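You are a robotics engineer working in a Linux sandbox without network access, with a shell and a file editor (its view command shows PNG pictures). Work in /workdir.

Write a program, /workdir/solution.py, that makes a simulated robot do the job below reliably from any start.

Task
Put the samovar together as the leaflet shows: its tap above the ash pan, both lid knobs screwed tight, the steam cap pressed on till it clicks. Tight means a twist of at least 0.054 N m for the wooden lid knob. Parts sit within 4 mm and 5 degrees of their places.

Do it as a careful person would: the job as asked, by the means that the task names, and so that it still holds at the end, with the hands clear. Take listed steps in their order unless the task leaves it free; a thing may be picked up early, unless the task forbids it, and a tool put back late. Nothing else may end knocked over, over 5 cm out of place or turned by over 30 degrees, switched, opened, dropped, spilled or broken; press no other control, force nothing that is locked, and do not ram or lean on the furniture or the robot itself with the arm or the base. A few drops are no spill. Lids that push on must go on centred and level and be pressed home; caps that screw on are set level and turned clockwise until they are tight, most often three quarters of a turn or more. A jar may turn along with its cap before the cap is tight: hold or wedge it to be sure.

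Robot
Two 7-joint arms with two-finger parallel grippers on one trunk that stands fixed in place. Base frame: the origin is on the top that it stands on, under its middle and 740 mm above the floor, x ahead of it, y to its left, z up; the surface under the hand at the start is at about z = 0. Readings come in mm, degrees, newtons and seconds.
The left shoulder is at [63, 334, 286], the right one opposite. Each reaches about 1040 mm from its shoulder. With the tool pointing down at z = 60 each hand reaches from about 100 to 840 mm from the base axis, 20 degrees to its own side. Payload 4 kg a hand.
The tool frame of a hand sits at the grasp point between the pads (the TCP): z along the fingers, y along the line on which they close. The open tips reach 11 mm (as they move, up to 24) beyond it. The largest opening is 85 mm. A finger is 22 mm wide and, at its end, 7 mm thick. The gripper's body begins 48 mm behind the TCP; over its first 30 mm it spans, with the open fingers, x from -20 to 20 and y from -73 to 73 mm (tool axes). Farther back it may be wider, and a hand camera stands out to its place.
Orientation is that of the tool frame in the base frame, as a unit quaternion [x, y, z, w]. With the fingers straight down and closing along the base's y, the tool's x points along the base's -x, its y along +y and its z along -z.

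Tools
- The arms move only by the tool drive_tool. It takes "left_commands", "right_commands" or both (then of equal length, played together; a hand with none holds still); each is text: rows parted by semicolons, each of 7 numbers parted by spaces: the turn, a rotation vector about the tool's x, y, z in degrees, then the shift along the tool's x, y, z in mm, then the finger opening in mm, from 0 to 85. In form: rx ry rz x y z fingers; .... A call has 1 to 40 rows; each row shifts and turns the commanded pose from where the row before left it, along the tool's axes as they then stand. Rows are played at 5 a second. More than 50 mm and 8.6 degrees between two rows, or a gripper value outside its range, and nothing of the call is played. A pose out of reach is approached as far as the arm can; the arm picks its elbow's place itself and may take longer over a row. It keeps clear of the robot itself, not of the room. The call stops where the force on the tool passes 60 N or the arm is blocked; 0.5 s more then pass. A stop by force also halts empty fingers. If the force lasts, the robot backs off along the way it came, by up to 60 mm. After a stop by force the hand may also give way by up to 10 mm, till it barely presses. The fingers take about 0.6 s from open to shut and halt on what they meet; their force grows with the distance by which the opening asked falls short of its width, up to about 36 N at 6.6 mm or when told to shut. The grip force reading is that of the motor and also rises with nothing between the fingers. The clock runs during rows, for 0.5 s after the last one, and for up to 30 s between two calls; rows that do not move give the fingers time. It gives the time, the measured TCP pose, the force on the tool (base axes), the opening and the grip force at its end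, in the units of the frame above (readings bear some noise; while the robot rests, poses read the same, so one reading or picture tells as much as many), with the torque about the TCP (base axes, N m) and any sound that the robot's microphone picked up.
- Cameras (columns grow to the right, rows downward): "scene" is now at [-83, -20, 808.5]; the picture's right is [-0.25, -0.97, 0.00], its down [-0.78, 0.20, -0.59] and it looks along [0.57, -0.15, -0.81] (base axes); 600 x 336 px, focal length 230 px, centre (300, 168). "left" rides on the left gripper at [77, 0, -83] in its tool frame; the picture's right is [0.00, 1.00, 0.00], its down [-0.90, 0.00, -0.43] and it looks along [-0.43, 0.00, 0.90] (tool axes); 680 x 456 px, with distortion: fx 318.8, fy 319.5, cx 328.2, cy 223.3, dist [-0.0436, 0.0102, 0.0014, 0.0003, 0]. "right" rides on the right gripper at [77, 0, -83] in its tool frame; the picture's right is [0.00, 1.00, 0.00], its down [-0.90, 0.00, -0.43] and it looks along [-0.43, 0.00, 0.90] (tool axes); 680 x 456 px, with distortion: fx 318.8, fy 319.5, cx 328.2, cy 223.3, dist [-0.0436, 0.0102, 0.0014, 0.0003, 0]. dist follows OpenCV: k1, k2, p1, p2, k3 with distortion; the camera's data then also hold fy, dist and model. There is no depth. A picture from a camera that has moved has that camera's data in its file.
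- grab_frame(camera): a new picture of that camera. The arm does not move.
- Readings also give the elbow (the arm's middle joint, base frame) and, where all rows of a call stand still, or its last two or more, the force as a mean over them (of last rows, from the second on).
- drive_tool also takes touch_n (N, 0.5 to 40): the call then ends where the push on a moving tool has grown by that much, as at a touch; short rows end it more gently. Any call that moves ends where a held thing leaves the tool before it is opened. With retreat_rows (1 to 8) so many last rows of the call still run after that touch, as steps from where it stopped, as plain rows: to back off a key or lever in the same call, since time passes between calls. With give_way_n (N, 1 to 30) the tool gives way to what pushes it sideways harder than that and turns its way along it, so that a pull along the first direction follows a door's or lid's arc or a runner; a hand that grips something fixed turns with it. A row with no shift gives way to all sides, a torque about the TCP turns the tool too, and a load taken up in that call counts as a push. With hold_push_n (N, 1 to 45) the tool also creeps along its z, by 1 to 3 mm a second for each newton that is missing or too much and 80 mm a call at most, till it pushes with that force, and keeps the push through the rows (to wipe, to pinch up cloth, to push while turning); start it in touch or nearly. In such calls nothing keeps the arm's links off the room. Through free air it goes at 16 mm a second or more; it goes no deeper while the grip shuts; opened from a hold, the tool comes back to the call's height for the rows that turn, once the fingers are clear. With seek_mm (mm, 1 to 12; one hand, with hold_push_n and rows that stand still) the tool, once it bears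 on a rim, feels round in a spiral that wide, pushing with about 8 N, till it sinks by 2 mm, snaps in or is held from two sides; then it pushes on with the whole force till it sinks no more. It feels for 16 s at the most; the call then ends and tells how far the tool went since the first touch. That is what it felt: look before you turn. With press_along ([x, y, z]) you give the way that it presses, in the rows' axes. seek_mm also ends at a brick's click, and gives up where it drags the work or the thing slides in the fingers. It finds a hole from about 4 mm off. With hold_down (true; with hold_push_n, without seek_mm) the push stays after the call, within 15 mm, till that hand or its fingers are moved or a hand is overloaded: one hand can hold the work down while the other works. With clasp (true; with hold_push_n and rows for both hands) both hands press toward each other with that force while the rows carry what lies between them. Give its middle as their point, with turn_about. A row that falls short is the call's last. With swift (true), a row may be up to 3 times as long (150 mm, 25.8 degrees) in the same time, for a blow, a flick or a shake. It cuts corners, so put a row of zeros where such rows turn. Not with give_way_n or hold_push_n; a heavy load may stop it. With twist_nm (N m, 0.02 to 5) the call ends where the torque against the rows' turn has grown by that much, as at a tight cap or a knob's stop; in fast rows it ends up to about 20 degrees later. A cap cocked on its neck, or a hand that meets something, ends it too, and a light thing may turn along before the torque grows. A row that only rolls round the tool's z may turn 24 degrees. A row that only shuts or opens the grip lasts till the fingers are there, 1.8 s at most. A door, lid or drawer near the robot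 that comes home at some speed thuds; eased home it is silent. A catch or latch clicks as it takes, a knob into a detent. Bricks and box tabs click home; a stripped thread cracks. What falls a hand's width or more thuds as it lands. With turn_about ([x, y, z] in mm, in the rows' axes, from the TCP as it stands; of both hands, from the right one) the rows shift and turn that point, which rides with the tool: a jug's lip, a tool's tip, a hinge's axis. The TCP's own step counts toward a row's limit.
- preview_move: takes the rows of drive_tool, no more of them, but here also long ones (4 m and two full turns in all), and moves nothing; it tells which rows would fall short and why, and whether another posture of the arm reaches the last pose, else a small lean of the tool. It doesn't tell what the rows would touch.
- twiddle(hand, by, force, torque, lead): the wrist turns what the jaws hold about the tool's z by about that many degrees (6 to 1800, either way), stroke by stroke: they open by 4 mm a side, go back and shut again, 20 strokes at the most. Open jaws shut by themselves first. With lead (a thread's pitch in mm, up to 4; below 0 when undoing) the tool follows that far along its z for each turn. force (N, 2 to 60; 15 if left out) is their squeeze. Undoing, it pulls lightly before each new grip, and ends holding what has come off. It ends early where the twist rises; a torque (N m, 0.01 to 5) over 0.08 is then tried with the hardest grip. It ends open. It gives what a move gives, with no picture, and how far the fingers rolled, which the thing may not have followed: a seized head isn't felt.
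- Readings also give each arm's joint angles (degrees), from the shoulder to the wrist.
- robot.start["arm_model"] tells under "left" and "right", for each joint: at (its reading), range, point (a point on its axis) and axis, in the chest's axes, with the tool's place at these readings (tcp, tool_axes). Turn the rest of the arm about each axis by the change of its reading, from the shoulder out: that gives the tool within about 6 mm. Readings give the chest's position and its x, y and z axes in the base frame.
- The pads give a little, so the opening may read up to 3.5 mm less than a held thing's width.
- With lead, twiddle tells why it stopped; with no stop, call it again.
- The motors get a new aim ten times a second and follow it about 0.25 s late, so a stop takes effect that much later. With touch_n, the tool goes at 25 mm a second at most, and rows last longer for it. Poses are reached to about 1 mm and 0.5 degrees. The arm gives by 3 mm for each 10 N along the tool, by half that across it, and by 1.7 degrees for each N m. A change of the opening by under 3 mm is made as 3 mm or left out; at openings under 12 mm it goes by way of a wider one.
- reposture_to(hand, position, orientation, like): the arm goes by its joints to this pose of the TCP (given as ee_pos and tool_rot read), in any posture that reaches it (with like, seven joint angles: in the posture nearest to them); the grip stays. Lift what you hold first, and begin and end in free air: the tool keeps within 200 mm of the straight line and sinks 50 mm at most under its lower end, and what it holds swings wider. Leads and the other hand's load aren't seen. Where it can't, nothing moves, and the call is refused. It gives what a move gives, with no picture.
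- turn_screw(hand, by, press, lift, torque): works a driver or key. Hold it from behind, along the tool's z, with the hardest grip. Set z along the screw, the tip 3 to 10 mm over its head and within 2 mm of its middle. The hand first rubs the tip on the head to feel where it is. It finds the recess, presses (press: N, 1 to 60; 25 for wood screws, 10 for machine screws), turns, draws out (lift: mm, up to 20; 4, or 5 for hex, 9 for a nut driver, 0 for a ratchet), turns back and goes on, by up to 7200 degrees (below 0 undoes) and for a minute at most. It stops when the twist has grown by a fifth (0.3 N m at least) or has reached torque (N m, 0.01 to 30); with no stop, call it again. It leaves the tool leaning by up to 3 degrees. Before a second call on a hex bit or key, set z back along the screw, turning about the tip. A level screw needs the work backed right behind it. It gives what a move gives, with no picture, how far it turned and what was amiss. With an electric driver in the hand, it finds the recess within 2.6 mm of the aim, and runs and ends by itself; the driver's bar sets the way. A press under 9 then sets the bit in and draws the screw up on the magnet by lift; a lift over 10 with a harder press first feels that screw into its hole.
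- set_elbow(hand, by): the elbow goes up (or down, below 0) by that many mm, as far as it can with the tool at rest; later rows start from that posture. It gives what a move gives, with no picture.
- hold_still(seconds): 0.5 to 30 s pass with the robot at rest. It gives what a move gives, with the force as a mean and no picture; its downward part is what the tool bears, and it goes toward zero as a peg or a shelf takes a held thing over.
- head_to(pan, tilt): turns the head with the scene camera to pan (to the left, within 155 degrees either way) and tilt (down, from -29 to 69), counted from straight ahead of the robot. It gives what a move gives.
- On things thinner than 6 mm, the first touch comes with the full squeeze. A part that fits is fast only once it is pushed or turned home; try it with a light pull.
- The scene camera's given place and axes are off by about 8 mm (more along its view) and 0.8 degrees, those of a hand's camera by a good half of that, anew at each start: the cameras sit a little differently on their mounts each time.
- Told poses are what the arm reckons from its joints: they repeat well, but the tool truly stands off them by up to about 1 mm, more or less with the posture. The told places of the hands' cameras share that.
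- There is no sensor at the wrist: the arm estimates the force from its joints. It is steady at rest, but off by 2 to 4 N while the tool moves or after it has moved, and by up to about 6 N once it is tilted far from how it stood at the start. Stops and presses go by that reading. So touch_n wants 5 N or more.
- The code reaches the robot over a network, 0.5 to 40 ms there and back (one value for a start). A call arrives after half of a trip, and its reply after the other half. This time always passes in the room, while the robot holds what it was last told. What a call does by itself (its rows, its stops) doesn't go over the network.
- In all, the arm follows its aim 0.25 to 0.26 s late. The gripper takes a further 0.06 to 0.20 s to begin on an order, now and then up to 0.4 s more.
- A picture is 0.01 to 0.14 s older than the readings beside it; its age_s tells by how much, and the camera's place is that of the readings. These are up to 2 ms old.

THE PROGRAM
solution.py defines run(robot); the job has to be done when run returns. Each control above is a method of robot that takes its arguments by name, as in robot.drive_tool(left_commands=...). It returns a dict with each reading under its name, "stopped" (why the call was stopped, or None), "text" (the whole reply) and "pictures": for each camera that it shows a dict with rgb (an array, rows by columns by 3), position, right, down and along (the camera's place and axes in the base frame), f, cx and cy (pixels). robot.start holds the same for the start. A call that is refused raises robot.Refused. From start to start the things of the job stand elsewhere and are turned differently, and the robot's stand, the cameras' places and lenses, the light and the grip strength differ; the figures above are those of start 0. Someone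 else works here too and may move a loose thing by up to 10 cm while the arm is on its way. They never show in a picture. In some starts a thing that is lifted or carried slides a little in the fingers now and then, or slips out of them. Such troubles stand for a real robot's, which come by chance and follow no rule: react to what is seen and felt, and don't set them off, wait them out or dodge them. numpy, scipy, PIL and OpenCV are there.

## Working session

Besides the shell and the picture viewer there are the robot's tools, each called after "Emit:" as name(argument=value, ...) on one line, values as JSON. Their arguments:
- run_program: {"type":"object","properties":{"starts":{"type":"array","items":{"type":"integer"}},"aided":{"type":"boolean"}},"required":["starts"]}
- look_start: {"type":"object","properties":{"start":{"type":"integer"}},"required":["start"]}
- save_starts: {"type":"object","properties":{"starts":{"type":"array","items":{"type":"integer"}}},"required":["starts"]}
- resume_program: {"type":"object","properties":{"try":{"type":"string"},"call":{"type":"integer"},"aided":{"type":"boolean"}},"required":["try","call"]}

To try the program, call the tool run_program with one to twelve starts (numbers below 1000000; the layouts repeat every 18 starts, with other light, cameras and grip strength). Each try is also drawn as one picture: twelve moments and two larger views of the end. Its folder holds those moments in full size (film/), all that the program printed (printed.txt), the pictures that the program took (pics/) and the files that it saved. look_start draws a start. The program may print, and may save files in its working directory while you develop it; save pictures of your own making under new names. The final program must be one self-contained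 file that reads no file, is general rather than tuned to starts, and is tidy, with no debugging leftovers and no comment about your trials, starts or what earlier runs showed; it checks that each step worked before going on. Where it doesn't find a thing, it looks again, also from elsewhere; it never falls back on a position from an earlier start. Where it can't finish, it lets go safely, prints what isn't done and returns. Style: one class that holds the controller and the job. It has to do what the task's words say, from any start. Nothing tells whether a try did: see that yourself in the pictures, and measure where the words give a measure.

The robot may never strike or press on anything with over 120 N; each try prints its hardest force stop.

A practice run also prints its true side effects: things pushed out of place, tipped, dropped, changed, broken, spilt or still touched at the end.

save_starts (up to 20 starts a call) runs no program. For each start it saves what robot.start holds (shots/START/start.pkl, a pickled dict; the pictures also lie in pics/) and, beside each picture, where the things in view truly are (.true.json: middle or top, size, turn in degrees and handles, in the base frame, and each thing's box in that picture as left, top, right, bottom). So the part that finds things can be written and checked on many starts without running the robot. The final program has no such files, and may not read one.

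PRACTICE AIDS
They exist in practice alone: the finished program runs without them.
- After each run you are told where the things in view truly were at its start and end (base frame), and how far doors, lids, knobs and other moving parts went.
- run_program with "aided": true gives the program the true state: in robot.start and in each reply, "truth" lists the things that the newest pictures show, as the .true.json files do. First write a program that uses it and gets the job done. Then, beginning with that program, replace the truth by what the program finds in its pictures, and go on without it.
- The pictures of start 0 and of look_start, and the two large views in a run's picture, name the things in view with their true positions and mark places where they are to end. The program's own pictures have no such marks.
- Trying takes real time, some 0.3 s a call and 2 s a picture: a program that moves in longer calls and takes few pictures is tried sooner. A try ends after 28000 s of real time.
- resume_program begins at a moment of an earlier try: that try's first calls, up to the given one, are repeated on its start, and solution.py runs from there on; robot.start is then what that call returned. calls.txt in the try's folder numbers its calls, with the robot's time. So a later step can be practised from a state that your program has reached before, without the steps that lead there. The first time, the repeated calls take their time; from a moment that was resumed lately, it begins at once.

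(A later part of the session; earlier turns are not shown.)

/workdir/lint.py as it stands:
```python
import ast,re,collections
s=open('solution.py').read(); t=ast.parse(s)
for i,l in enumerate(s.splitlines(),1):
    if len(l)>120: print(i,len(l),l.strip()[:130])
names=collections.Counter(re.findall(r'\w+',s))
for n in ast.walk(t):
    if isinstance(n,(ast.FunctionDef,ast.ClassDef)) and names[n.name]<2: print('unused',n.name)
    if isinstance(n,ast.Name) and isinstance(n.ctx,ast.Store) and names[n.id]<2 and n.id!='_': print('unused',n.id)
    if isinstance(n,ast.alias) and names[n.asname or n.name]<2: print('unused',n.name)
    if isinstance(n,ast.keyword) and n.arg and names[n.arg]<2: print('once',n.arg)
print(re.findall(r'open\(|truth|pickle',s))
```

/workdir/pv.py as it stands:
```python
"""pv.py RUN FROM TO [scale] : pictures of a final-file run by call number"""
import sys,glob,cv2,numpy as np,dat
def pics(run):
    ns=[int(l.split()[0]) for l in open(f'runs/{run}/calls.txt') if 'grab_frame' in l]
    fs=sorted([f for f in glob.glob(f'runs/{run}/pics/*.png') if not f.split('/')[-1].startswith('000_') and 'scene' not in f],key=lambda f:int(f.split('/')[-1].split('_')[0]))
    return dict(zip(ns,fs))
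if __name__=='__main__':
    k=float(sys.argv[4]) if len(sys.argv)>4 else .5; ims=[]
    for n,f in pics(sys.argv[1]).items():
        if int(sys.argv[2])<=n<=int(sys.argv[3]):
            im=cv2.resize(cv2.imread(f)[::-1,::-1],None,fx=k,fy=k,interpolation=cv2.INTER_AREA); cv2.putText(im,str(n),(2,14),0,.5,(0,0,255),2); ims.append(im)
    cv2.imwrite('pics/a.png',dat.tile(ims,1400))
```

Emit:
run_program(starts=[372,373,374,375,376,377,378,379,380,381,382,383])

```text
start 372: the program ran to its end; ended at 1379 s after 716 calls; force stops 0; side effects: none; picture: runs/054_start372/film.png
truly, at the start (base frame, mm): samovar foot middle [493.0, -167.0, 42.0], turned 80.0 degrees; fire grate middle [615.0, -440.0, 22.0], turned 93.0 degrees; samovar boiler middle [453.0, -425.0, 71.0], turned 93.0 degrees; flue pipe middle [402.0, -565.0, 83.0], turned 93.0 degrees; boiler lid middle [435.0, 15.0, 19.0], turned 90.0 degrees; teapot crown middle [565.0, -10.0, 29.0], turned 90.0 degrees; porcelain teapot middle [510.0, 170.0, 41.0], turned 180.0 degrees; tea strainer middle [635.0, 150.0, 29.0], turned 90.0 degrees; teapot lid middle [389.0, 170.0, 23.0], turned 90.0 degrees; ash pan middle [608.0, -336.0, 21.0], turned 93.0 degrees; tap plug middle [499.0, -562.0, 35.0], turned 93.0 degrees; wooden lid knob middle [640.0, -35.0, 21.0], turned 90.0 degrees; wooden lid knob middle [640.0, 20.0, 21.0], turned 90.0 degrees; steam cap middle [640.0, 75.0, 17.0], turned 90.0 degrees; boiler board middle [507.0, -447.0, 11.0], turned 93.0 degrees; samovar leaflet middle [219.0, 69.0, 133.0], turned 85.0 degrees
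truly, at the end (base frame, mm): samovar foot middle [493.0, -167.0, 42.0], turned 80.0 degrees; fire grate middle [493.0, -167.0, 76.0], turned 115.0 degrees; samovar boiler middle [520.0, -173.0, 135.0], turned 78.0 degrees; flue pipe middle [494.0, -167.0, 167.0], turned 151.0 degrees; boiler lid middle [494.0, -167.0, 201.0], turned 79.0 degrees; teapot crown middle [494.0, -167.0, 249.0], turned 68.0 degrees; porcelain teapot middle [494.0, -167.0, 295.0], turned 80.0 degrees; tea strainer middle [493.0, -167.0, 317.0], turned 80.0 degrees; teapot lid middle [492.0, -168.0, 346.0], turned 50.0 degrees; ash pan middle [512.0, -171.0, 33.0], turned 80.0 degrees; tap plug middle [586.0, -187.0, 128.0], turned 78.0 degrees; wooden lid knob middle [485.0, -213.0, 216.0], turned 12.0 degrees; wooden lid knob middle [503.0, -121.0, 216.0], turned 60.0 degrees; steam cap middle [451.0, -158.0, 212.0], turned 11.0 degrees; teal t-shirt middle [184.0, -661.0, 31.0], its own corners (two of the hem, then the upper outer ends) [[150.0, -633.0, 2.0], [208.0, -644.0, 1.0], [270.0, -629.0, 1.0], [136.0, -698.0, 1.0]], the middle of its top edge [241.0, -676.0, 22.0], 20% lying open; boiler board middle [507.0, -447.0, 11.0], turned 93.0 degrees
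Setback with the right knob: it slipped out of the fingers.
Setback with the alignment: the samovar has been moved.
The samovar is assembled.

start 373: the program ran to its end; ended at 1115 s after 574 calls; force stops 0; side effects: none; picture: runs/054_start373/film.png
truly, at the start (base frame, mm): samovar foot middle [474.0, -192.0, 42.0], turned 101.0 degrees; fire grate middle [628.0, -447.0, 22.0], turned 91.0 degrees; samovar boiler middle [466.0, -425.0, 71.0], turned 91.0 degrees; flue pipe middle [410.0, -564.0, 83.0], turned 91.0 degrees; boiler lid middle [448.0, 21.0, 19.0], turned 93.0 degrees; teapot crown middle [579.0, 2.0, 29.0], turned 93.0 degrees; porcelain teapot middle [517.0, 179.0, 41.0], turned -177.0 degrees; tea strainer middle [642.0, 165.0, 29.0], turned 93.0 degrees; teapot lid middle [396.0, 174.0, 23.0], turned 93.0 degrees; ash pan middle [624.0, -342.0, 21.0], turned 91.0 degrees; tap plug middle [507.0, -565.0, 35.0], turned 91.0 degrees; wooden lid knob middle [655.0, -20.0, 21.0], turned 93.0 degrees; wooden lid knob middle [653.0, 35.0, 21.0], turned 93.0 degrees; steam cap middle [651.0, 90.0, 17.0], turned 93.0 degrees; boiler board middle [520.0, -449.0, 11.0], turned 91.0 degrees; samovar leaflet middle [238.0, 101.0, 133.0], turned 90.0 degrees
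truly, at the end (base frame, mm): samovar foot middle [474.0, -192.0, 42.0], turned 101.0 degrees; fire grate middle [474.0, -192.0, 76.0], turned 136.0 degrees; samovar boiler middle [501.0, -187.0, 135.0], turned 99.0 degrees; flue pipe middle [474.0, -191.0, 167.0], turned 127.0 degrees; boiler lid middle [474.0, -191.0, 201.0], turned 99.0 degrees; teapot crown middle [474.0, -191.0, 249.0], turned 74.0 degrees; porcelain teapot middle [475.0, -191.0, 295.0], turned 100.0 degrees; tea strainer middle [474.0, -192.0, 317.0], turned 73.0 degrees; teapot lid middle [475.0, -192.0, 346.0], turned 42.0 degrees; ash pan middle [493.0, -189.0, 33.0], turned 101.0 degrees; wooden lid knob middle [481.0, -238.0, 216.0], turned 40.0 degrees; wooden lid knob middle [466.0, -145.0, 216.0], turned 42.0 degrees; steam cap middle [430.0, -198.0, 212.0], turned 29.0 degrees; teal t-shirt middle [184.0, -661.0, 31.0], its own corners (two of the hem, then the upper outer ends) [[150.0, -633.0, 2.0], [208.0, -644.0, 1.0], [270.0, -629.0, 1.0], [136.0, -698.0, 1.0]], the middle of its top edge [241.0, -676.0, 22.0], 20% lying open; boiler board middle [520.0, -449.0, 11.0], turned 91.0 degrees
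The samovar is assembled.

start 374: the program ran to its end; ended at 1168 s after 621 calls; force stops 0; side effects: none; picture: runs/054_start374/film.png
truly, at the start (base frame, mm): samovar foot middle [496.0, -201.0, 42.0], turned 83.0 degrees; fire grate middle [619.0, -459.0, 22.0], turned 89.0 degrees; samovar boiler middle [459.0, -430.0, 71.0], turned 89.0 degrees; flue pipe middle [397.0, -566.0, 83.0], turned 89.0 degrees; boiler lid middle [435.0, 15.0, 19.0], turned 90.0 degrees; teapot crown middle [565.0, -10.0, 29.0], turned 90.0 degrees; porcelain teapot middle [510.0, 170.0, 41.0], turned 180.0 degrees; tea strainer middle [635.0, 150.0, 29.0], turned 90.0 degrees; teapot lid middle [389.0, 170.0, 23.0], turned 90.0 degrees; ash pan middle [621.0, -354.0, 21.0], turned 89.0 degrees; tap plug middle [494.0, -571.0, 35.0], turned 89.0 degrees; wooden lid knob middle [640.0, -35.0, 21.0], turned 90.0 degrees; wooden lid knob middle [640.0, 20.0, 21.0], turned 90.0 degrees; steam cap middle [640.0, 75.0, 17.0], turned 90.0 degrees; boiler board middle [511.0, -457.0, 11.0], turned 89.0 degrees; samovar leaflet middle [219.0, 62.0, 133.0], turned 94.0 degrees
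truly, at the end (base frame, mm): samovar foot middle [496.0, -201.0, 42.0], turned 83.0 degrees; fire grate middle [496.0, -201.0, 76.0], turned 119.0 degrees; samovar boiler middle [523.0, -204.0, 135.0], turned 84.0 degrees; flue pipe middle [496.0, -201.0, 167.0], turned 143.0 degrees; boiler lid middle [496.0, -201.0, 201.0], turned 83.0 degrees; teapot crown middle [496.0, -201.0, 249.0], turned 52.0 degrees; porcelain teapot middle [496.0, -200.0, 295.0], turned 83.0 degrees; tea strainer middle [495.0, -201.0, 317.0], turned 83.0 degrees; teapot lid middle [495.0, -201.0, 346.0], turned 52.0 degrees; ash pan middle [514.0, -204.0, 33.0], turned 83.0 degrees; wooden lid knob middle [490.0, -248.0, 216.0], turned 20.0 degrees; wooden lid knob middle [502.0, -155.0, 216.0], turned 112.0 degrees; steam cap middle [452.0, -196.0, 212.0], turned 12.0 degrees; teal t-shirt middle [184.0, -661.0, 31.0], its own corners (two of the hem, then the upper outer ends) [[150.0, -633.0, 2.0], [208.0, -644.0, 1.0], [270.0, -629.0, 1.0], [136.0, -698.0, 1.0]], the middle of its top edge [241.0, -676.0, 22.0], 20% lying open; boiler board middle [511.0, -457.0, 11.0], turned 89.0 degrees
Setback with the lid: it slipped out of the fingers.
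Setback with the teapot: it has turned in the fingers.
The samovar is assembled.

start 375: the program ran to its end; ended at 1115 s after 608 calls; force stops 0; side effects: none; picture: runs/054_start375/film.png
truly, at the start (base frame, mm): samovar foot middle [505.0, -216.0, 42.0], turned 91.0 degrees; fire grate middle [610.0, -456.0, 22.0], turned 91.0 degrees; samovar boiler middle [449.0, -434.0, 71.0], turned 91.0 degrees; flue pipe middle [392.0, -572.0, 83.0], turned 91.0 degrees; boiler lid middle [448.0, 12.0, 19.0], turned 90.0 degrees; teapot crown middle [578.0, -13.0, 29.0], turned 90.0 degrees; porcelain teapot middle [523.0, 167.0, 41.0], turned -180.0 degrees; tea strainer middle [648.0, 147.0, 29.0], turned 90.0 degrees; teapot lid middle [402.0, 167.0, 23.0], turned 90.0 degrees; ash pan middle [608.0, -351.0, 21.0], turned 91.0 degrees; tap plug middle [489.0, -573.0, 35.0], turned 91.0 degrees; wooden lid knob middle [653.0, -38.0, 21.0], turned 90.0 degrees; wooden lid knob middle [653.0, 17.0, 21.0], turned 90.0 degrees; steam cap middle [653.0, 72.0, 17.0], turned 90.0 degrees; teapot board middle [528.0, 87.0, 4.0], turned 90.0 degrees; boiler board middle [502.0, -458.0, 11.0], turned 91.0 degrees
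truly, at the end (base frame, mm): samovar foot middle [505.0, -216.0, 42.0], turned 91.0 degrees; fire grate middle [504.0, -216.0, 76.0], turned 127.0 degrees; samovar boiler middle [531.0, -217.0, 135.0], turned 87.0 degrees; flue pipe middle [504.0, -216.0, 167.0], turned 148.0 degrees; boiler lid middle [503.0, -216.0, 201.0], turned 90.0 degrees; teapot crown middle [503.0, -216.0, 249.0], turned 60.0 degrees; porcelain teapot middle [505.0, -216.0, 295.0], turned 91.0 degrees; tea strainer middle [504.0, -215.0, 317.0], turned 61.0 degrees; teapot lid middle [504.0, -215.0, 346.0], turned 60.0 degrees; ash pan middle [524.0, -216.0, 33.0], turned 91.0 degrees; tap plug middle [599.0, -220.0, 128.0], turned 89.0 degrees; wooden lid knob middle [503.0, -263.0, 216.0], turned 24.0 degrees; wooden lid knob middle [503.0, -169.0, 216.0], turned 115.0 degrees; steam cap middle [459.0, -216.0, 212.0], turned 25.0 degrees; teal t-shirt middle [184.0, -661.0, 31.0], its own corners (two of the hem, then the upper outer ends) [[150.0, -633.0, 2.0], [208.0, -644.0, 1.0], [270.0, -629.0, 1.0], [136.0, -698.0, 1.0]], the middle of its top edge [241.0, -676.0, 22.0], 20% lying open; boiler board middle [502.0, -458.0, 11.0], turned 91.0 degrees
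The samovar is assembled.

start 376: the program ran to its end; ended at 1263 s after 655 calls; force stops 0; side effects: none; picture: runs/054_start376/film.png
truly, at the start (base frame, mm): samovar foot middle [514.0, -176.0, 42.0], turned 109.0 degrees; fire grate middle [618.0, -460.0, 22.0], turned 92.0 degrees; samovar boiler middle [457.0, -439.0, 71.0], turned 92.0 degrees; flue pipe middle [402.0, -578.0, 83.0], turned 92.0 degrees; boiler lid middle [433.0, 20.0, 19.0], turned 89.0 degrees; teapot crown middle [563.0, -8.0, 29.0], turned 89.0 degrees; porcelain teapot middle [512.0, 173.0, 41.0], turned 179.0 degrees; tea strainer middle [636.0, 150.0, 29.0], turned 89.0 degrees; teapot lid middle [391.0, 176.0, 23.0], turned 89.0 degrees; ash pan middle [614.0, -355.0, 21.0], turned 92.0 degrees; tap plug middle [499.0, -578.0, 35.0], turned 92.0 degrees; wooden lid knob middle [637.0, -35.0, 21.0], turned 89.0 degrees; wooden lid knob middle [638.0, 20.0, 21.0], turned 89.0 degrees; steam cap middle [640.0, 75.0, 17.0], turned 89.0 degrees; boiler board middle [511.0, -463.0, 11.0], turned 92.0 degrees; teapot board middle [515.0, 93.0, 4.0], turned 89.0 degrees
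truly, at the end (base frame, mm): samovar foot middle [514.0, -176.0, 42.0], turned 109.0 degrees; fire grate middle [514.0, -175.0, 76.0], turned 145.0 degrees; samovar boiler middle [538.0, -167.0, 135.0], turned 110.0 degrees; flue pipe middle [513.0, -176.0, 167.0], turned 143.0 degrees; boiler lid middle [512.0, -176.0, 201.0], turned 110.0 degrees; teapot crown middle [512.0, -176.0, 249.0], turned 77.0 degrees; porcelain teapot middle [513.0, -175.0, 295.0], turned 108.0 degrees; tea strainer middle [512.0, -176.0, 317.0], turned 77.0 degrees; teapot lid middle [512.0, -176.0, 346.0], turned 47.0 degrees; ash pan middle [532.0, -169.0, 33.0], turned 109.0 degrees; wooden lid knob middle [528.0, -220.0, 216.0], turned 38.0 degrees; wooden lid knob middle [497.0, -132.0, 216.0], turned 43.0 degrees; steam cap middle [471.0, -191.0, 212.0], turned 40.0 degrees; teal t-shirt middle [184.0, -661.0, 31.0], its own corners (two of the hem, then the upper outer ends) [[150.0, -633.0, 2.0], [208.0, -644.0, 1.0], [270.0, -629.0, 1.0], [136.0, -698.0, 1.0]], the middle of its top edge [241.0, -676.0, 22.0], 20% lying open; boiler board middle [511.0, -463.0, 11.0], turned 92.0 degrees
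Setback with the ash pan: it slipped out of the fingers.
Setback with the grate: it slipped out of the fingers.
Setback with the tap plug: it stands a little differently than was thought.
The samovar is assembled.

start 377: the program ran to its end; ended at 1216 s after 623 calls; force stops 0; side effects: none; picture: runs/054_start377/film.png
truly, at the start (base frame, mm): samovar foot middle [499.0, -180.0, 42.0], turned 57.0 degrees; fire grate middle [623.0, -450.0, 22.0], turned 90.0 degrees; samovar boiler middle [462.0, -425.0, 71.0], turned 90.0 degrees; flue pipe middle [403.0, -562.0, 83.0], turned 90.0 degrees; boiler lid middle [427.0, 24.0, 19.0], turned 88.0 degrees; teapot crown middle [556.0, -6.0, 29.0], turned 88.0 degrees; porcelain teapot middle [508.0, 176.0, 41.0], turned 178.0 degrees; tea strainer middle [632.0, 152.0, 29.0], turned 88.0 degrees; teapot lid middle [387.0, 181.0, 23.0], turned 88.0 degrees; ash pan middle [622.0, -345.0, 21.0], turned 90.0 degrees; tap plug middle [500.0, -565.0, 35.0], turned 90.0 degrees; wooden lid knob middle [630.0, -33.0, 21.0], turned 88.0 degrees; wooden lid knob middle [632.0, 22.0, 21.0], turned 88.0 degrees; steam cap middle [635.0, 76.0, 17.0], turned 88.0 degrees; boiler board middle [515.0, -450.0, 11.0], turned 90.0 degrees; samovar leaflet middle [209.0, 58.0, 133.0], turned 88.0 degrees
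truly, at the end (base frame, mm): samovar foot middle [499.0, -180.0, 42.0], turned 57.0 degrees; samovar boiler middle [520.0, -196.0, 135.0], turned 54.0 degrees; flue pipe middle [498.0, -180.0, 167.0], turned 143.0 degrees; boiler lid middle [499.0, -181.0, 201.0], turned 55.0 degrees; teapot crown middle [498.0, -180.0, 249.0], turned 123.0 degrees; porcelain teapot middle [499.0, -180.0, 295.0], turned 57.0 degrees; tea strainer middle [499.0, -181.0, 317.0], turned 42.0 degrees; teapot lid middle [498.0, -181.0, 346.0], turned 55.0 degrees; wooden lid knob middle [472.0, -219.0, 216.0], turned 170.0 degrees; wooden lid knob middle [525.0, -142.0, 216.0], turned 86.0 degrees; teal t-shirt middle [184.0, -661.0, 31.0], its own corners (two of the hem, then the upper outer ends) [[150.0, -633.0, 2.0], [208.0, -644.0, 1.0], [270.0, -629.0, 1.0], [136.0, -698.0, 1.0]], the middle of its top edge [241.0, -676.0, 22.0], 20% lying open; boiler board middle [515.0, -450.0, 11.0], turned 90.0 degrees
Setback with the crown: it is not where it was.
Setback with the strainer: it slipped out of the fingers.
The samovar is assembled.

start 378: the program ran to its end; ended at 1093 s after 568 calls; force stops 0; side effects: none; picture: runs/054_start378/film.png
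truly, at the start (base frame, mm): samovar foot middle [506.0, -165.0, 42.0], turned 58.0 degrees; fire grate middle [609.0, -456.0, 22.0], turned 89.0 degrees; samovar boiler middle [449.0, -428.0, 71.0], turned 89.0 degrees; flue pipe middle [388.0, -564.0, 83.0], turned 89.0 degrees; boiler lid middle [445.0, 39.0, 19.0], turned 90.0 degrees; teapot crown middle [575.0, 13.0, 29.0], turned 90.0 degrees; porcelain teapot middle [521.0, 193.0, 41.0], turned 180.0 degrees; tea strainer middle [646.0, 172.0, 29.0], turned 90.0 degrees; teapot lid middle [400.0, 194.0, 23.0], turned 90.0 degrees; ash pan middle [610.0, -351.0, 21.0], turned 89.0 degrees; tap plug middle [485.0, -569.0, 35.0], turned 89.0 degrees; wooden lid knob middle [650.0, -13.0, 21.0], turned 90.0 degrees; wooden lid knob middle [650.0, 42.0, 21.0], turned 90.0 degrees; steam cap middle [651.0, 97.0, 17.0], turned 90.0 degrees; boiler board middle [501.0, -454.0, 11.0], turned 89.0 degrees; samovar leaflet middle [206.0, 71.0, 133.0], turned 93.0 degrees
truly, at the end (base frame, mm): samovar foot middle [506.0, -165.0, 42.0], turned 58.0 degrees; fire grate middle [506.0, -165.0, 76.0], turned 130.0 degrees; samovar boiler middle [528.0, -179.0, 135.0], turned 58.0 degrees; flue pipe middle [504.0, -164.0, 167.0], turned 147.0 degrees; boiler lid middle [504.0, -164.0, 201.0], turned 57.0 degrees; teapot crown middle [505.0, -165.0, 249.0], turned 87.0 degrees; porcelain teapot middle [505.0, -165.0, 295.0], turned 58.0 degrees; tea strainer middle [506.0, -164.0, 317.0], turned 56.0 degrees; teapot lid middle [506.0, -164.0, 346.0], turned 57.0 degrees; ash pan middle [522.0, -175.0, 33.0], turned 58.0 degrees; tap plug middle [585.0, -215.0, 128.0], turned 58.0 degrees; wooden lid knob middle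 [479.0, -204.0, 216.0], turned 30.0 degrees; wooden lid knob middle [530.0, -125.0, 216.0], turned 85.0 degrees; steam cap middle [467.0, -140.0, 212.0], turned 124.0 degrees; teal t-shirt middle [184.0, -661.0, 31.0], its own corners (two of the hem, then the upper outer ends) [[150.0, -633.0, 2.0], [208.0, -644.0, 1.0], [270.0, -629.0, 1.0], [136.0, -698.0, 1.0]], the middle of its top edge [241.0, -676.0, 22.0], 20% lying open; boiler board middle [501.0, -454.0, 11.0], turned 89.0 degrees
The samovar is assembled.

start 379: the program ran to its end; ended at 1048 s after 535 calls; force stops 0; side effects: none; picture: runs/054_start379/film.png
truly, at the start (base frame, mm): samovar foot middle [503.0, -195.0, 42.0], turned 73.0 degrees; fire grate middle [608.0, -451.0, 22.0], turned 91.0 degrees; samovar boiler middle [447.0, -428.0, 71.0], turned 91.0 degrees; flue pipe middle [389.0, -566.0, 83.0], turned 91.0 degrees; boiler lid middle [439.0, 22.0, 19.0], turned 89.0 degrees; teapot crown middle [568.0, -4.0, 29.0], turned 89.0 degrees; porcelain teapot middle [515.0, 176.0, 41.0], turned 179.0 degrees; tea strainer middle [640.0, 155.0, 29.0], turned 89.0 degrees; teapot lid middle [394.0, 177.0, 23.0], turned 89.0 degrees; ash pan middle [605.0, -346.0, 21.0], turned 91.0 degrees; tap plug middle [486.0, -568.0, 35.0], turned 91.0 degrees; wooden lid knob middle [643.0, -30.0, 21.0], turned 89.0 degrees; wooden lid knob middle [644.0, 25.0, 21.0], turned 89.0 degrees; steam cap middle [644.0, 80.0, 17.0], turned 89.0 degrees; boiler board middle [500.0, -453.0, 11.0], turned 91.0 degrees; samovar leaflet middle [228.0, 56.0, 133.0], turned 89.0 degrees
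truly, at the end (base frame, mm): samovar foot middle [503.0, -195.0, 42.0], turned 73.0 degrees; fire grate middle [502.0, -195.0, 76.0], turned 109.0 degrees; samovar boiler middle [527.0, -203.0, 135.0], turned 74.0 degrees; flue pipe middle [501.0, -195.0, 167.0], turned 163.0 degrees; boiler lid middle [501.0, -195.0, 201.0], turned 72.0 degrees; teapot crown middle [502.0, -194.0, 249.0], turned 73.0 degrees; porcelain teapot middle [502.0, -195.0, 295.0], turned 72.0 degrees; tea strainer middle [504.0, -195.0, 317.0], turned 72.0 degrees; teapot lid middle [503.0, -195.0, 346.0], turned 72.0 degrees; ash pan middle [521.0, -201.0, 33.0], turned 73.0 degrees; tap plug middle [592.0, -222.0, 128.0], turned 72.0 degrees; wooden lid knob middle [487.0, -240.0, 216.0], turned 12.0 degrees; wooden lid knob middle [515.0, -150.0, 216.0], turned 161.0 degrees; steam cap middle [459.0, -182.0, 212.0], turned 70.0 degrees; teal t-shirt middle [184.0, -661.0, 31.0], its own corners (two of the hem, then the upper outer ends) [[150.0, -633.0, 2.0], [208.0, -644.0, 1.0], [270.0, -629.0, 1.0], [136.0, -698.0, 1.0]], the middle of its top edge [241.0, -676.0, 22.0], 20% lying open; boiler board middle [500.0, -453.0, 11.0], turned 91.0 degrees
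Setback with the tap plug: it stands a little differently than was thought.
The samovar is assembled.

start 380: the program ran to its end; ended at 1318 s after 685 calls; force stops 0; side effects: none; picture: runs/054_start380/film.png
truly, at the start (base frame, mm): samovar foot middle [474.0, -212.0, 42.0], turned 100.0 degrees; fire grate middle [614.0, -462.0, 22.0], turned 90.0 degrees; samovar boiler middle [453.0, -437.0, 71.0], turned 90.0 degrees; flue pipe middle [394.0, -575.0, 83.0], turned 90.0 degrees; boiler lid middle [443.0, 16.0, 19.0], turned 90.0 degrees; teapot crown middle [573.0, -9.0, 29.0], turned 90.0 degrees; porcelain teapot middle [519.0, 171.0, 41.0], turned 180.0 degrees; tea strainer middle [643.0, 151.0, 29.0], turned 90.0 degrees; teapot lid middle [397.0, 171.0, 23.0], turned 90.0 degrees; ash pan middle [613.0, -357.0, 21.0], turned 90.0 degrees; tap plug middle [491.0, -577.0, 35.0], turned 90.0 degrees; wooden lid knob middle [648.0, -34.0, 21.0], turned 90.0 degrees; wooden lid knob middle [648.0, 21.0, 21.0], turned 90.0 degrees; steam cap middle [648.0, 76.0, 17.0], turned 90.0 degrees; boiler board middle [506.0, -462.0, 11.0], turned 90.0 degrees; teapot board middle [523.0, 91.0, 4.0], turned 90.0 degrees
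truly, at the end (base frame, mm): samovar foot middle [474.0, -212.0, 42.0], turned 100.0 degrees; samovar boiler middle [500.0, -206.0, 135.0], turned 100.0 degrees; flue pipe middle [473.0, -211.0, 167.0], turned 121.0 degrees; boiler lid middle [474.0, -211.0, 201.0], turned 100.0 degrees; teapot crown middle [473.0, -211.0, 249.0], turned 69.0 degrees; porcelain teapot middle [473.0, -212.0, 295.0], turned 99.0 degrees; tea strainer middle [473.0, -213.0, 317.0], turned 68.0 degrees; teapot lid middle [473.0, -212.0, 346.0], turned 39.0 degrees; ash pan middle [493.0, -210.0, 33.0], turned 100.0 degrees; wooden lid knob middle [482.0, -258.0, 216.0], turned 33.0 degrees; wooden lid knob middle [466.0, -165.0, 216.0], turned 38.0 degrees; steam cap middle [430.0, -219.0, 212.0], turned 32.0 degrees; teal t-shirt middle [184.0, -661.0, 31.0], its own corners (two of the hem, then the upper outer ends) [[150.0, -633.0, 2.0], [208.0, -644.0, 1.0], [270.0, -629.0, 1.0], [136.0, -698.0, 1.0]], the middle of its top edge [241.0, -676.0, 22.0], 20% lying open; boiler board middle [506.0, -462.0, 11.0], turned 90.0 degrees
Setback with the tap plug: it slipped out of the fingers.
Setback with the tap plug: it slipped out of the fingers.
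Setback with the lid: it slipped out of the fingers.
The samovar is assembled.

start 381: the program ran to its end; ended at 1156 s after 608 calls; force stops 0; side effects: none; picture: runs/054_start381/film.png
truly, at the start (base frame, mm): samovar foot middle [511.0, -157.0, 42.0], turned 94.0 degrees; fire grate middle [616.0, -458.0, 22.0], turned 88.0 degrees; samovar boiler middle [456.0, -427.0, 71.0], turned 88.0 degrees; flue pipe middle [392.0, -562.0, 83.0], turned 88.0 degrees; boiler lid middle [435.0, 15.0, 19.0], turned 90.0 degrees; teapot crown middle [565.0, -10.0, 29.0], turned 90.0 degrees; porcelain teapot middle [510.0, 170.0, 41.0], turned 180.0 degrees; tea strainer middle [635.0, 150.0, 29.0], turned 90.0 degrees; teapot lid middle [389.0, 170.0, 23.0], turned 90.0 degrees; ash pan middle [619.0, -353.0, 21.0], turned 88.0 degrees; tap plug middle [489.0, -568.0, 35.0], turned 88.0 degrees; wooden lid knob middle [640.0, -35.0, 21.0], turned 90.0 degrees; wooden lid knob middle [640.0, 20.0, 21.0], turned 90.0 degrees; steam cap middle [640.0, 75.0, 17.0], turned 90.0 degrees; boiler board middle [508.0, -454.0, 11.0], turned 88.0 degrees; samovar leaflet middle [235.0, 95.0, 133.0], turned 88.0 degrees
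truly, at the end (base frame, mm): samovar foot middle [511.0, -157.0, 42.0], turned 94.0 degrees; samovar boiler middle [539.0, -153.0, 135.0], turned 96.0 degrees; flue pipe middle [512.0, -156.0, 167.0], turned 153.0 degrees; boiler lid middle [512.0, -156.0, 201.0], turned 95.0 degrees; teapot crown middle [512.0, -157.0, 249.0], turned 63.0 degrees; porcelain teapot middle [512.0, -157.0, 295.0], turned 94.0 degrees; tea strainer middle [510.0, -157.0, 317.0], turned 94.0 degrees; teapot lid middle [510.0, -156.0, 346.0], turned 62.0 degrees; wooden lid knob middle [516.0, -203.0, 216.0], turned 31.0 degrees; wooden lid knob middle [508.0, -109.0, 216.0], turned 117.0 degrees; steam cap middle [468.0, -160.0, 212.0], turned 27.0 degrees; teal t-shirt middle [184.0, -661.0, 31.0], its own corners (two of the hem, then the upper outer ends) [[150.0, -633.0, 2.0], [208.0, -644.0, 1.0], [270.0, -629.0, 1.0], [136.0, -698.0, 1.0]], the middle of its top edge [241.0, -676.0, 22.0], 20% lying open; boiler board middle [508.0, -454.0, 11.0], turned 88.0 degrees
Setback with the teapot lid: it is not where it was.
The samovar is assembled.

start 382: the program ran to its end; ended at 1155 s after 618 calls; force stops 0; side effects: none; picture: runs/054_start382/film.png
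truly, at the start (base frame, mm): samovar foot middle [502.0, -197.0, 42.0], turned 104.0 degrees; fire grate middle [615.0, -466.0, 22.0], turned 87.0 degrees; samovar boiler middle [456.0, -433.0, 71.0], turned 87.0 degrees; flue pipe middle [390.0, -567.0, 83.0], turned 87.0 degrees; boiler lid middle [449.0, 22.0, 19.0], turned 91.0 degrees; teapot crown middle [580.0, -1.0, 29.0], turned 91.0 degrees; porcelain teapot middle [522.0, 178.0, 41.0], turned -179.0 degrees; tea strainer middle [648.0, 160.0, 29.0], turned 91.0 degrees; teapot lid middle [401.0, 176.0, 23.0], turned 91.0 degrees; ash pan middle [620.0, -361.0, 21.0], turned 87.0 degrees; tap plug middle [487.0, -575.0, 35.0], turned 87.0 degrees; wooden lid knob middle [655.0, -25.0, 21.0], turned 91.0 degrees; wooden lid knob middle [654.0, 30.0, 21.0], turned 91.0 degrees; steam cap middle [654.0, 85.0, 17.0], turned 91.0 degrees; boiler board middle [508.0, -460.0, 11.0], turned 87.0 degrees; samovar leaflet middle [236.0, 68.0, 133.0], turned 91.0 degrees
truly, at the end (base frame, mm): samovar foot middle [502.0, -197.0, 42.0], turned 104.0 degrees; samovar boiler middle [528.0, -190.0, 135.0], turned 102.0 degrees; flue pipe middle [501.0, -196.0, 167.0], turned 133.0 degrees; boiler lid middle [501.0, -196.0, 201.0], turned 103.0 degrees; teapot crown middle [501.0, -196.0, 249.0], turned 74.0 degrees; porcelain teapot middle [501.0, -197.0, 295.0], turned 104.0 degrees; tea strainer middle [501.0, -196.0, 317.0], turned 74.0 degrees; teapot lid middle [502.0, -196.0, 346.0], turned 44.0 degrees; ash pan middle [520.0, -192.0, 33.0], turned 104.0 degrees; wooden lid knob middle [512.0, -242.0, 216.0], turned 34.0 degrees; wooden lid knob middle [491.0, -151.0, 216.0], turned 37.0 degrees; steam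 cap middle [458.0, -206.0, 212.0], turned 33.0 degrees; teal t-shirt middle [184.0, -661.0, 31.0], its own corners (two of the hem, then the upper outer ends) [[150.0, -633.0, 2.0], [208.0, -644.0, 1.0], [270.0, -629.0, 1.0], [136.0, -698.0, 1.0]], the middle of its top edge [241.0, -676.0, 22.0], 20% lying open; boiler board middle [508.0, -460.0, 11.0], turned 87.0 degrees
Setback with the lid: it slipped out of the fingers.
The samovar is assembled.

start 383: the program ran to its end; ended at 1106 s after 558 calls; force stops 0; side effects: none; picture: runs/054_start383/film.png
truly, at the start (base frame, mm): samovar foot middle [378.0, 84.0, 42.0], turned 56.0 degrees; fire grate middle [268.0, -197.0, 22.0], turned 46.0 degrees; samovar boiler middle [171.0, -66.0, 71.0], turned 46.0 degrees; flue pipe middle [33.0, -122.0, 83.0], turned 46.0 degrees; boiler lid middle [469.0, 257.0, 19.0], turned 52.0 degrees; teapot crown middle [556.0, 157.0, 29.0], turned 52.0 degrees; porcelain teapot middle [624.0, 332.0, 41.0], turned 142.0 degrees; tea strainer middle [710.0, 239.0, 29.0], turned 52.0 degrees; teapot lid middle [529.0, 407.0, 23.0], turned 52.0 degrees; ash pan middle [341.0, -121.0, 21.0], turned 46.0 degrees; tap plug middle [100.0, -192.0, 35.0], turned 46.0 degrees; wooden lid knob middle [599.0, 91.0, 21.0], turned 52.0 degrees; wooden lid knob middle [634.0, 134.0, 21.0], turned 52.0 degrees; steam cap middle [668.0, 177.0, 17.0], turned 52.0 degrees; samovar leaflet middle [374.0, 519.0, 133.0], turned 43.0 degrees; teapot board middle [579.0, 267.0, 4.0], turned 52.0 degrees
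truly, at the end (base frame, mm): samovar foot middle [377.0, 84.0, 42.0], turned 56.0 degrees; samovar boiler middle [399.0, 69.0, 135.0], turned 55.0 degrees; flue pipe middle [377.0, 85.0, 167.0], turned 99.0 degrees; boiler lid middle [377.0, 85.0, 201.0], turned 54.0 degrees; teapot crown middle [376.0, 85.0, 249.0], turned 17.0 degrees; porcelain teapot middle [376.0, 84.0, 295.0], turned 56.0 degrees; tea strainer middle [377.0, 84.0, 317.0], turned 18.0 degrees; teapot lid middle [377.0, 84.0, 346.0], turned 18.0 degrees; ash pan middle [393.0, 74.0, 33.0], turned 56.0 degrees; tap plug middle [455.0, 31.0, 128.0], turned 54.0 degrees; wooden lid knob middle [349.0, 47.0, 216.0], turned 15.0 degrees; wooden lid knob middle [405.0, 123.0, 216.0], turned -11.0 degrees; steam cap middle [342.0, 111.0, 212.0], turned -15.0 degrees; samovar leaflet middle [374.0, 519.0, 133.0], turned 43.0 degrees
The samovar is assembled.
```

```bash
cd /workdir && cmp solution.py final_054.py && echo same && wc -l solution.py && python lint.py; ls runs | tail -15; cat last.py
```

```text
same
2205 solution.py
unused __init__
once borderMode
once balanced_tree
once keepdims
once full_matrices
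once orientation
once torque
once dtype
[]
051_start371
052_start371
053_start369
054_start372
054_start373
054_start374
054_start375
054_start376
054_start377
054_start378
054_start379
054_start380
054_start381
054_start382
054_start383
"""last.py RUN... : the last two hand pictures of each run"""
import sys,cv2,dat
from pv import pics
ims=[]
for run in sys.argv[1:]:
    for n,f in list(pics(run).items())[-2:]:
        im=cv2.imread(f)[::-1,::-1].copy(); cv2.putText(im,run[9:]+' '+str(n),(2,20),0,.7,(0,0,255),2); ims.append(im)
cv2.imwrite('pics/a.png',dat.tile(ims,1400))
```

```bash
cd /workdir && ls runs/054_start377 && python last.py 054_start377 054_start381 054_start380
```

```text
calls.txt
film
film.png
pics
printed.txt
solution.py
```

View /workdir/runs/054_start377/film.png

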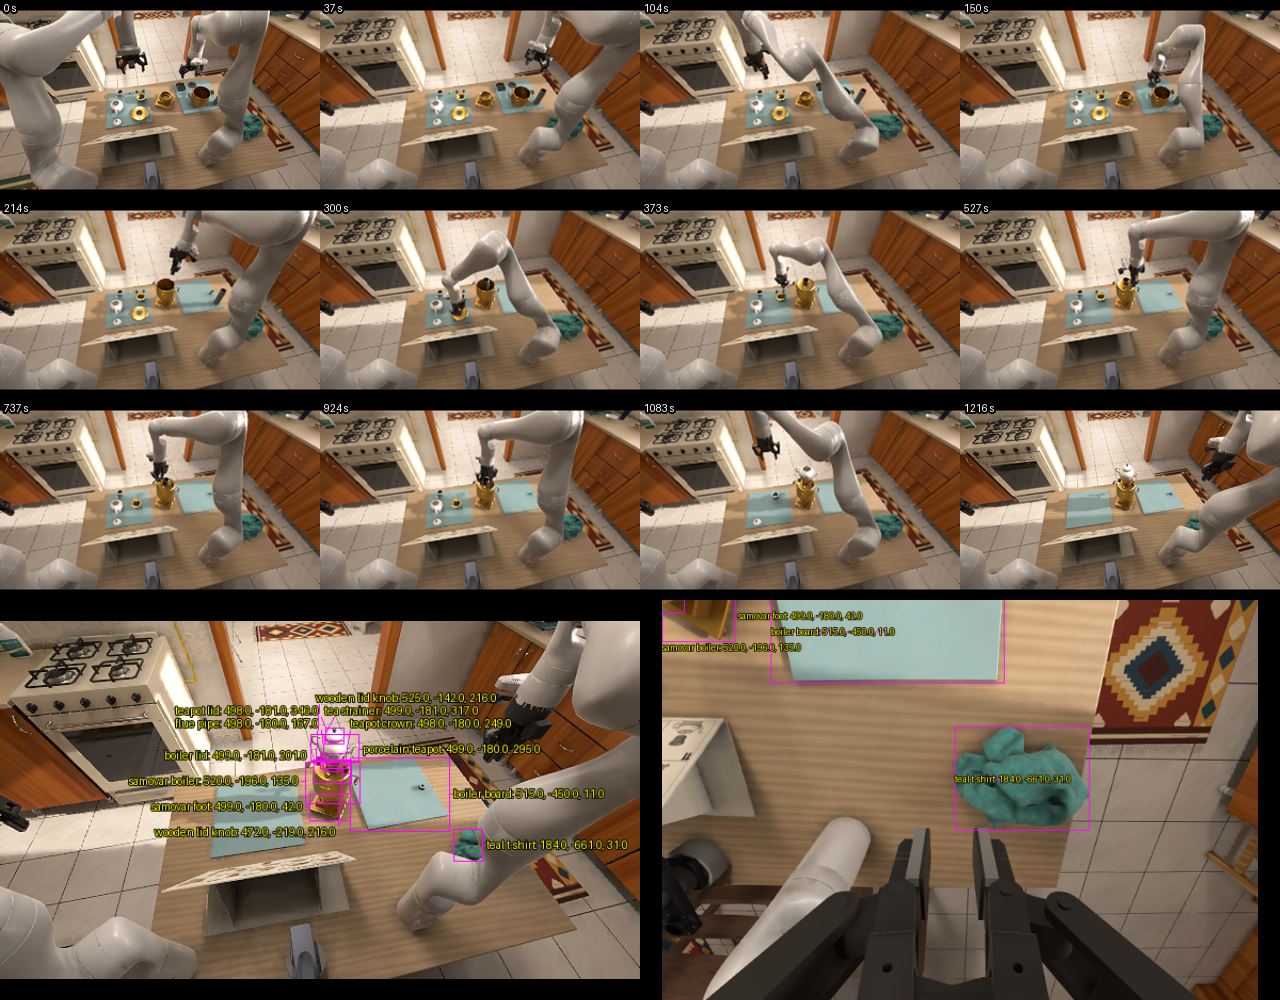

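View /workdir/pics/a.png

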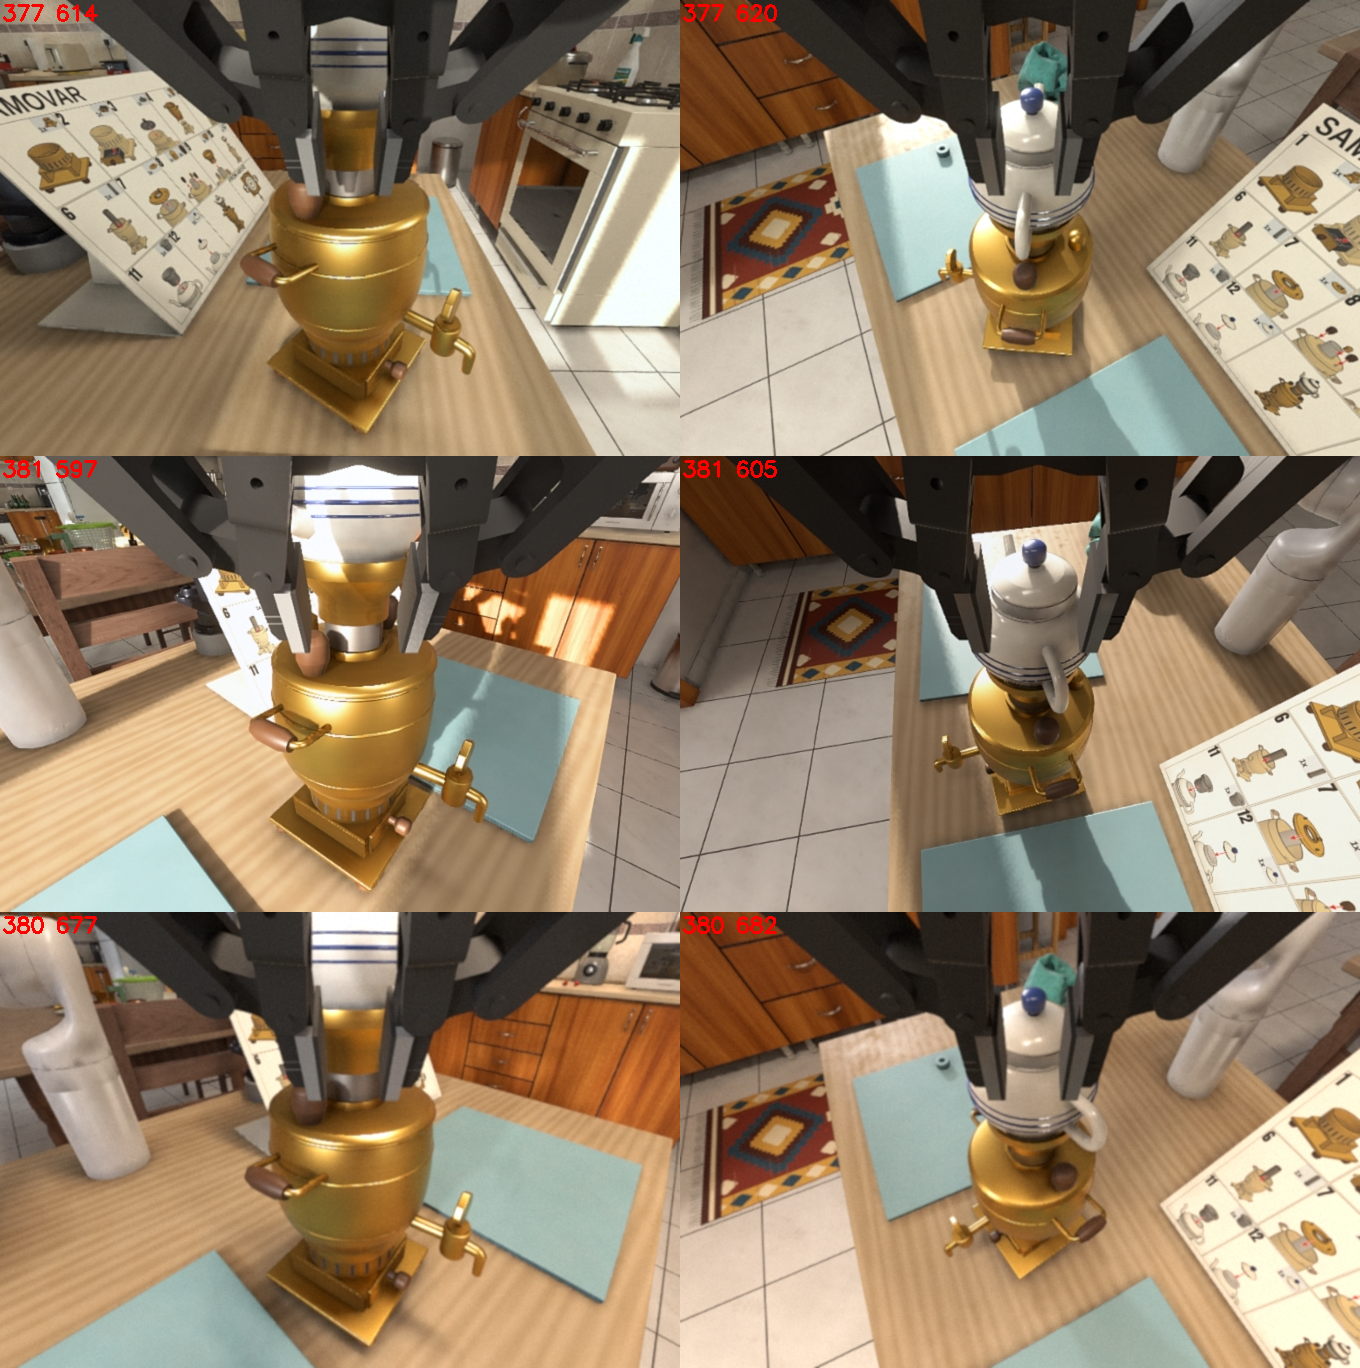

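```bash
cd /workdir && cat pv.py; cat runs/054_start377/printed.txt; ls runs/054_start377/pics | wc -l; ls runs/054_start377/film; ls src; wc -l src/*
```

```text
"""pv.py RUN FROM TO [scale] : pictures of a final-file run by call number"""
import sys,glob,cv2,numpy as np,dat
def pics(run):
    ns=[int(l.split()[0]) for l in open(f'runs/{run}/calls.txt') if 'grab_frame' in l]
    fs=sorted([f for f in glob.glob(f'runs/{run}/pics/*.png') if not f.split('/')[-1].startswith('000_') and 'scene' not in f],key=lambda f:int(f.split('/')[-1].split('_')[0]))
    return dict(zip(ns,fs))
if __name__=='__main__':
    k=float(sys.argv[4]) if len(sys.argv)>4 else .5; ims=[]
    for n,f in pics(sys.argv[1]).items():
        if int(sys.argv[2])<=n<=int(sys.argv[3]):
            im=cv2.resize(cv2.imread(f)[::-1,::-1],None,fx=k,fy=k,interpolation=cv2.INTER_AREA); cv2.putText(im,str(n),(2,14),0,.5,(0,0,255),2); ims.append(im)
    cv2.imwrite('pics/a.png',dat.tile(ims,1400))
Setback with the crown: it is not where it was.
Setback with the strainer: it slipped out of the fingers.
The samovar is assembled.
306
00_0s.png
01_37s.png
02_104s.png
03_150s.png
04_214s.png
05_300s.png
06_373s.png
07_527s.png
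08_737s.png
09_924s.png
10_1083s.png
11_1216s.png
a_geom.py
b_models.py
c_vision.py
c_wsearch.py
d_arm.py
e_steps.py
f_job.py
   227 src/a_geom.py
   177 src/b_models.py
   202 src/c_vision.py
   165 src/c_wsearch.py
    99 src/d_arm.py
   132 src/e_steps.py
  1203 src/f_job.py
  2205 total
```

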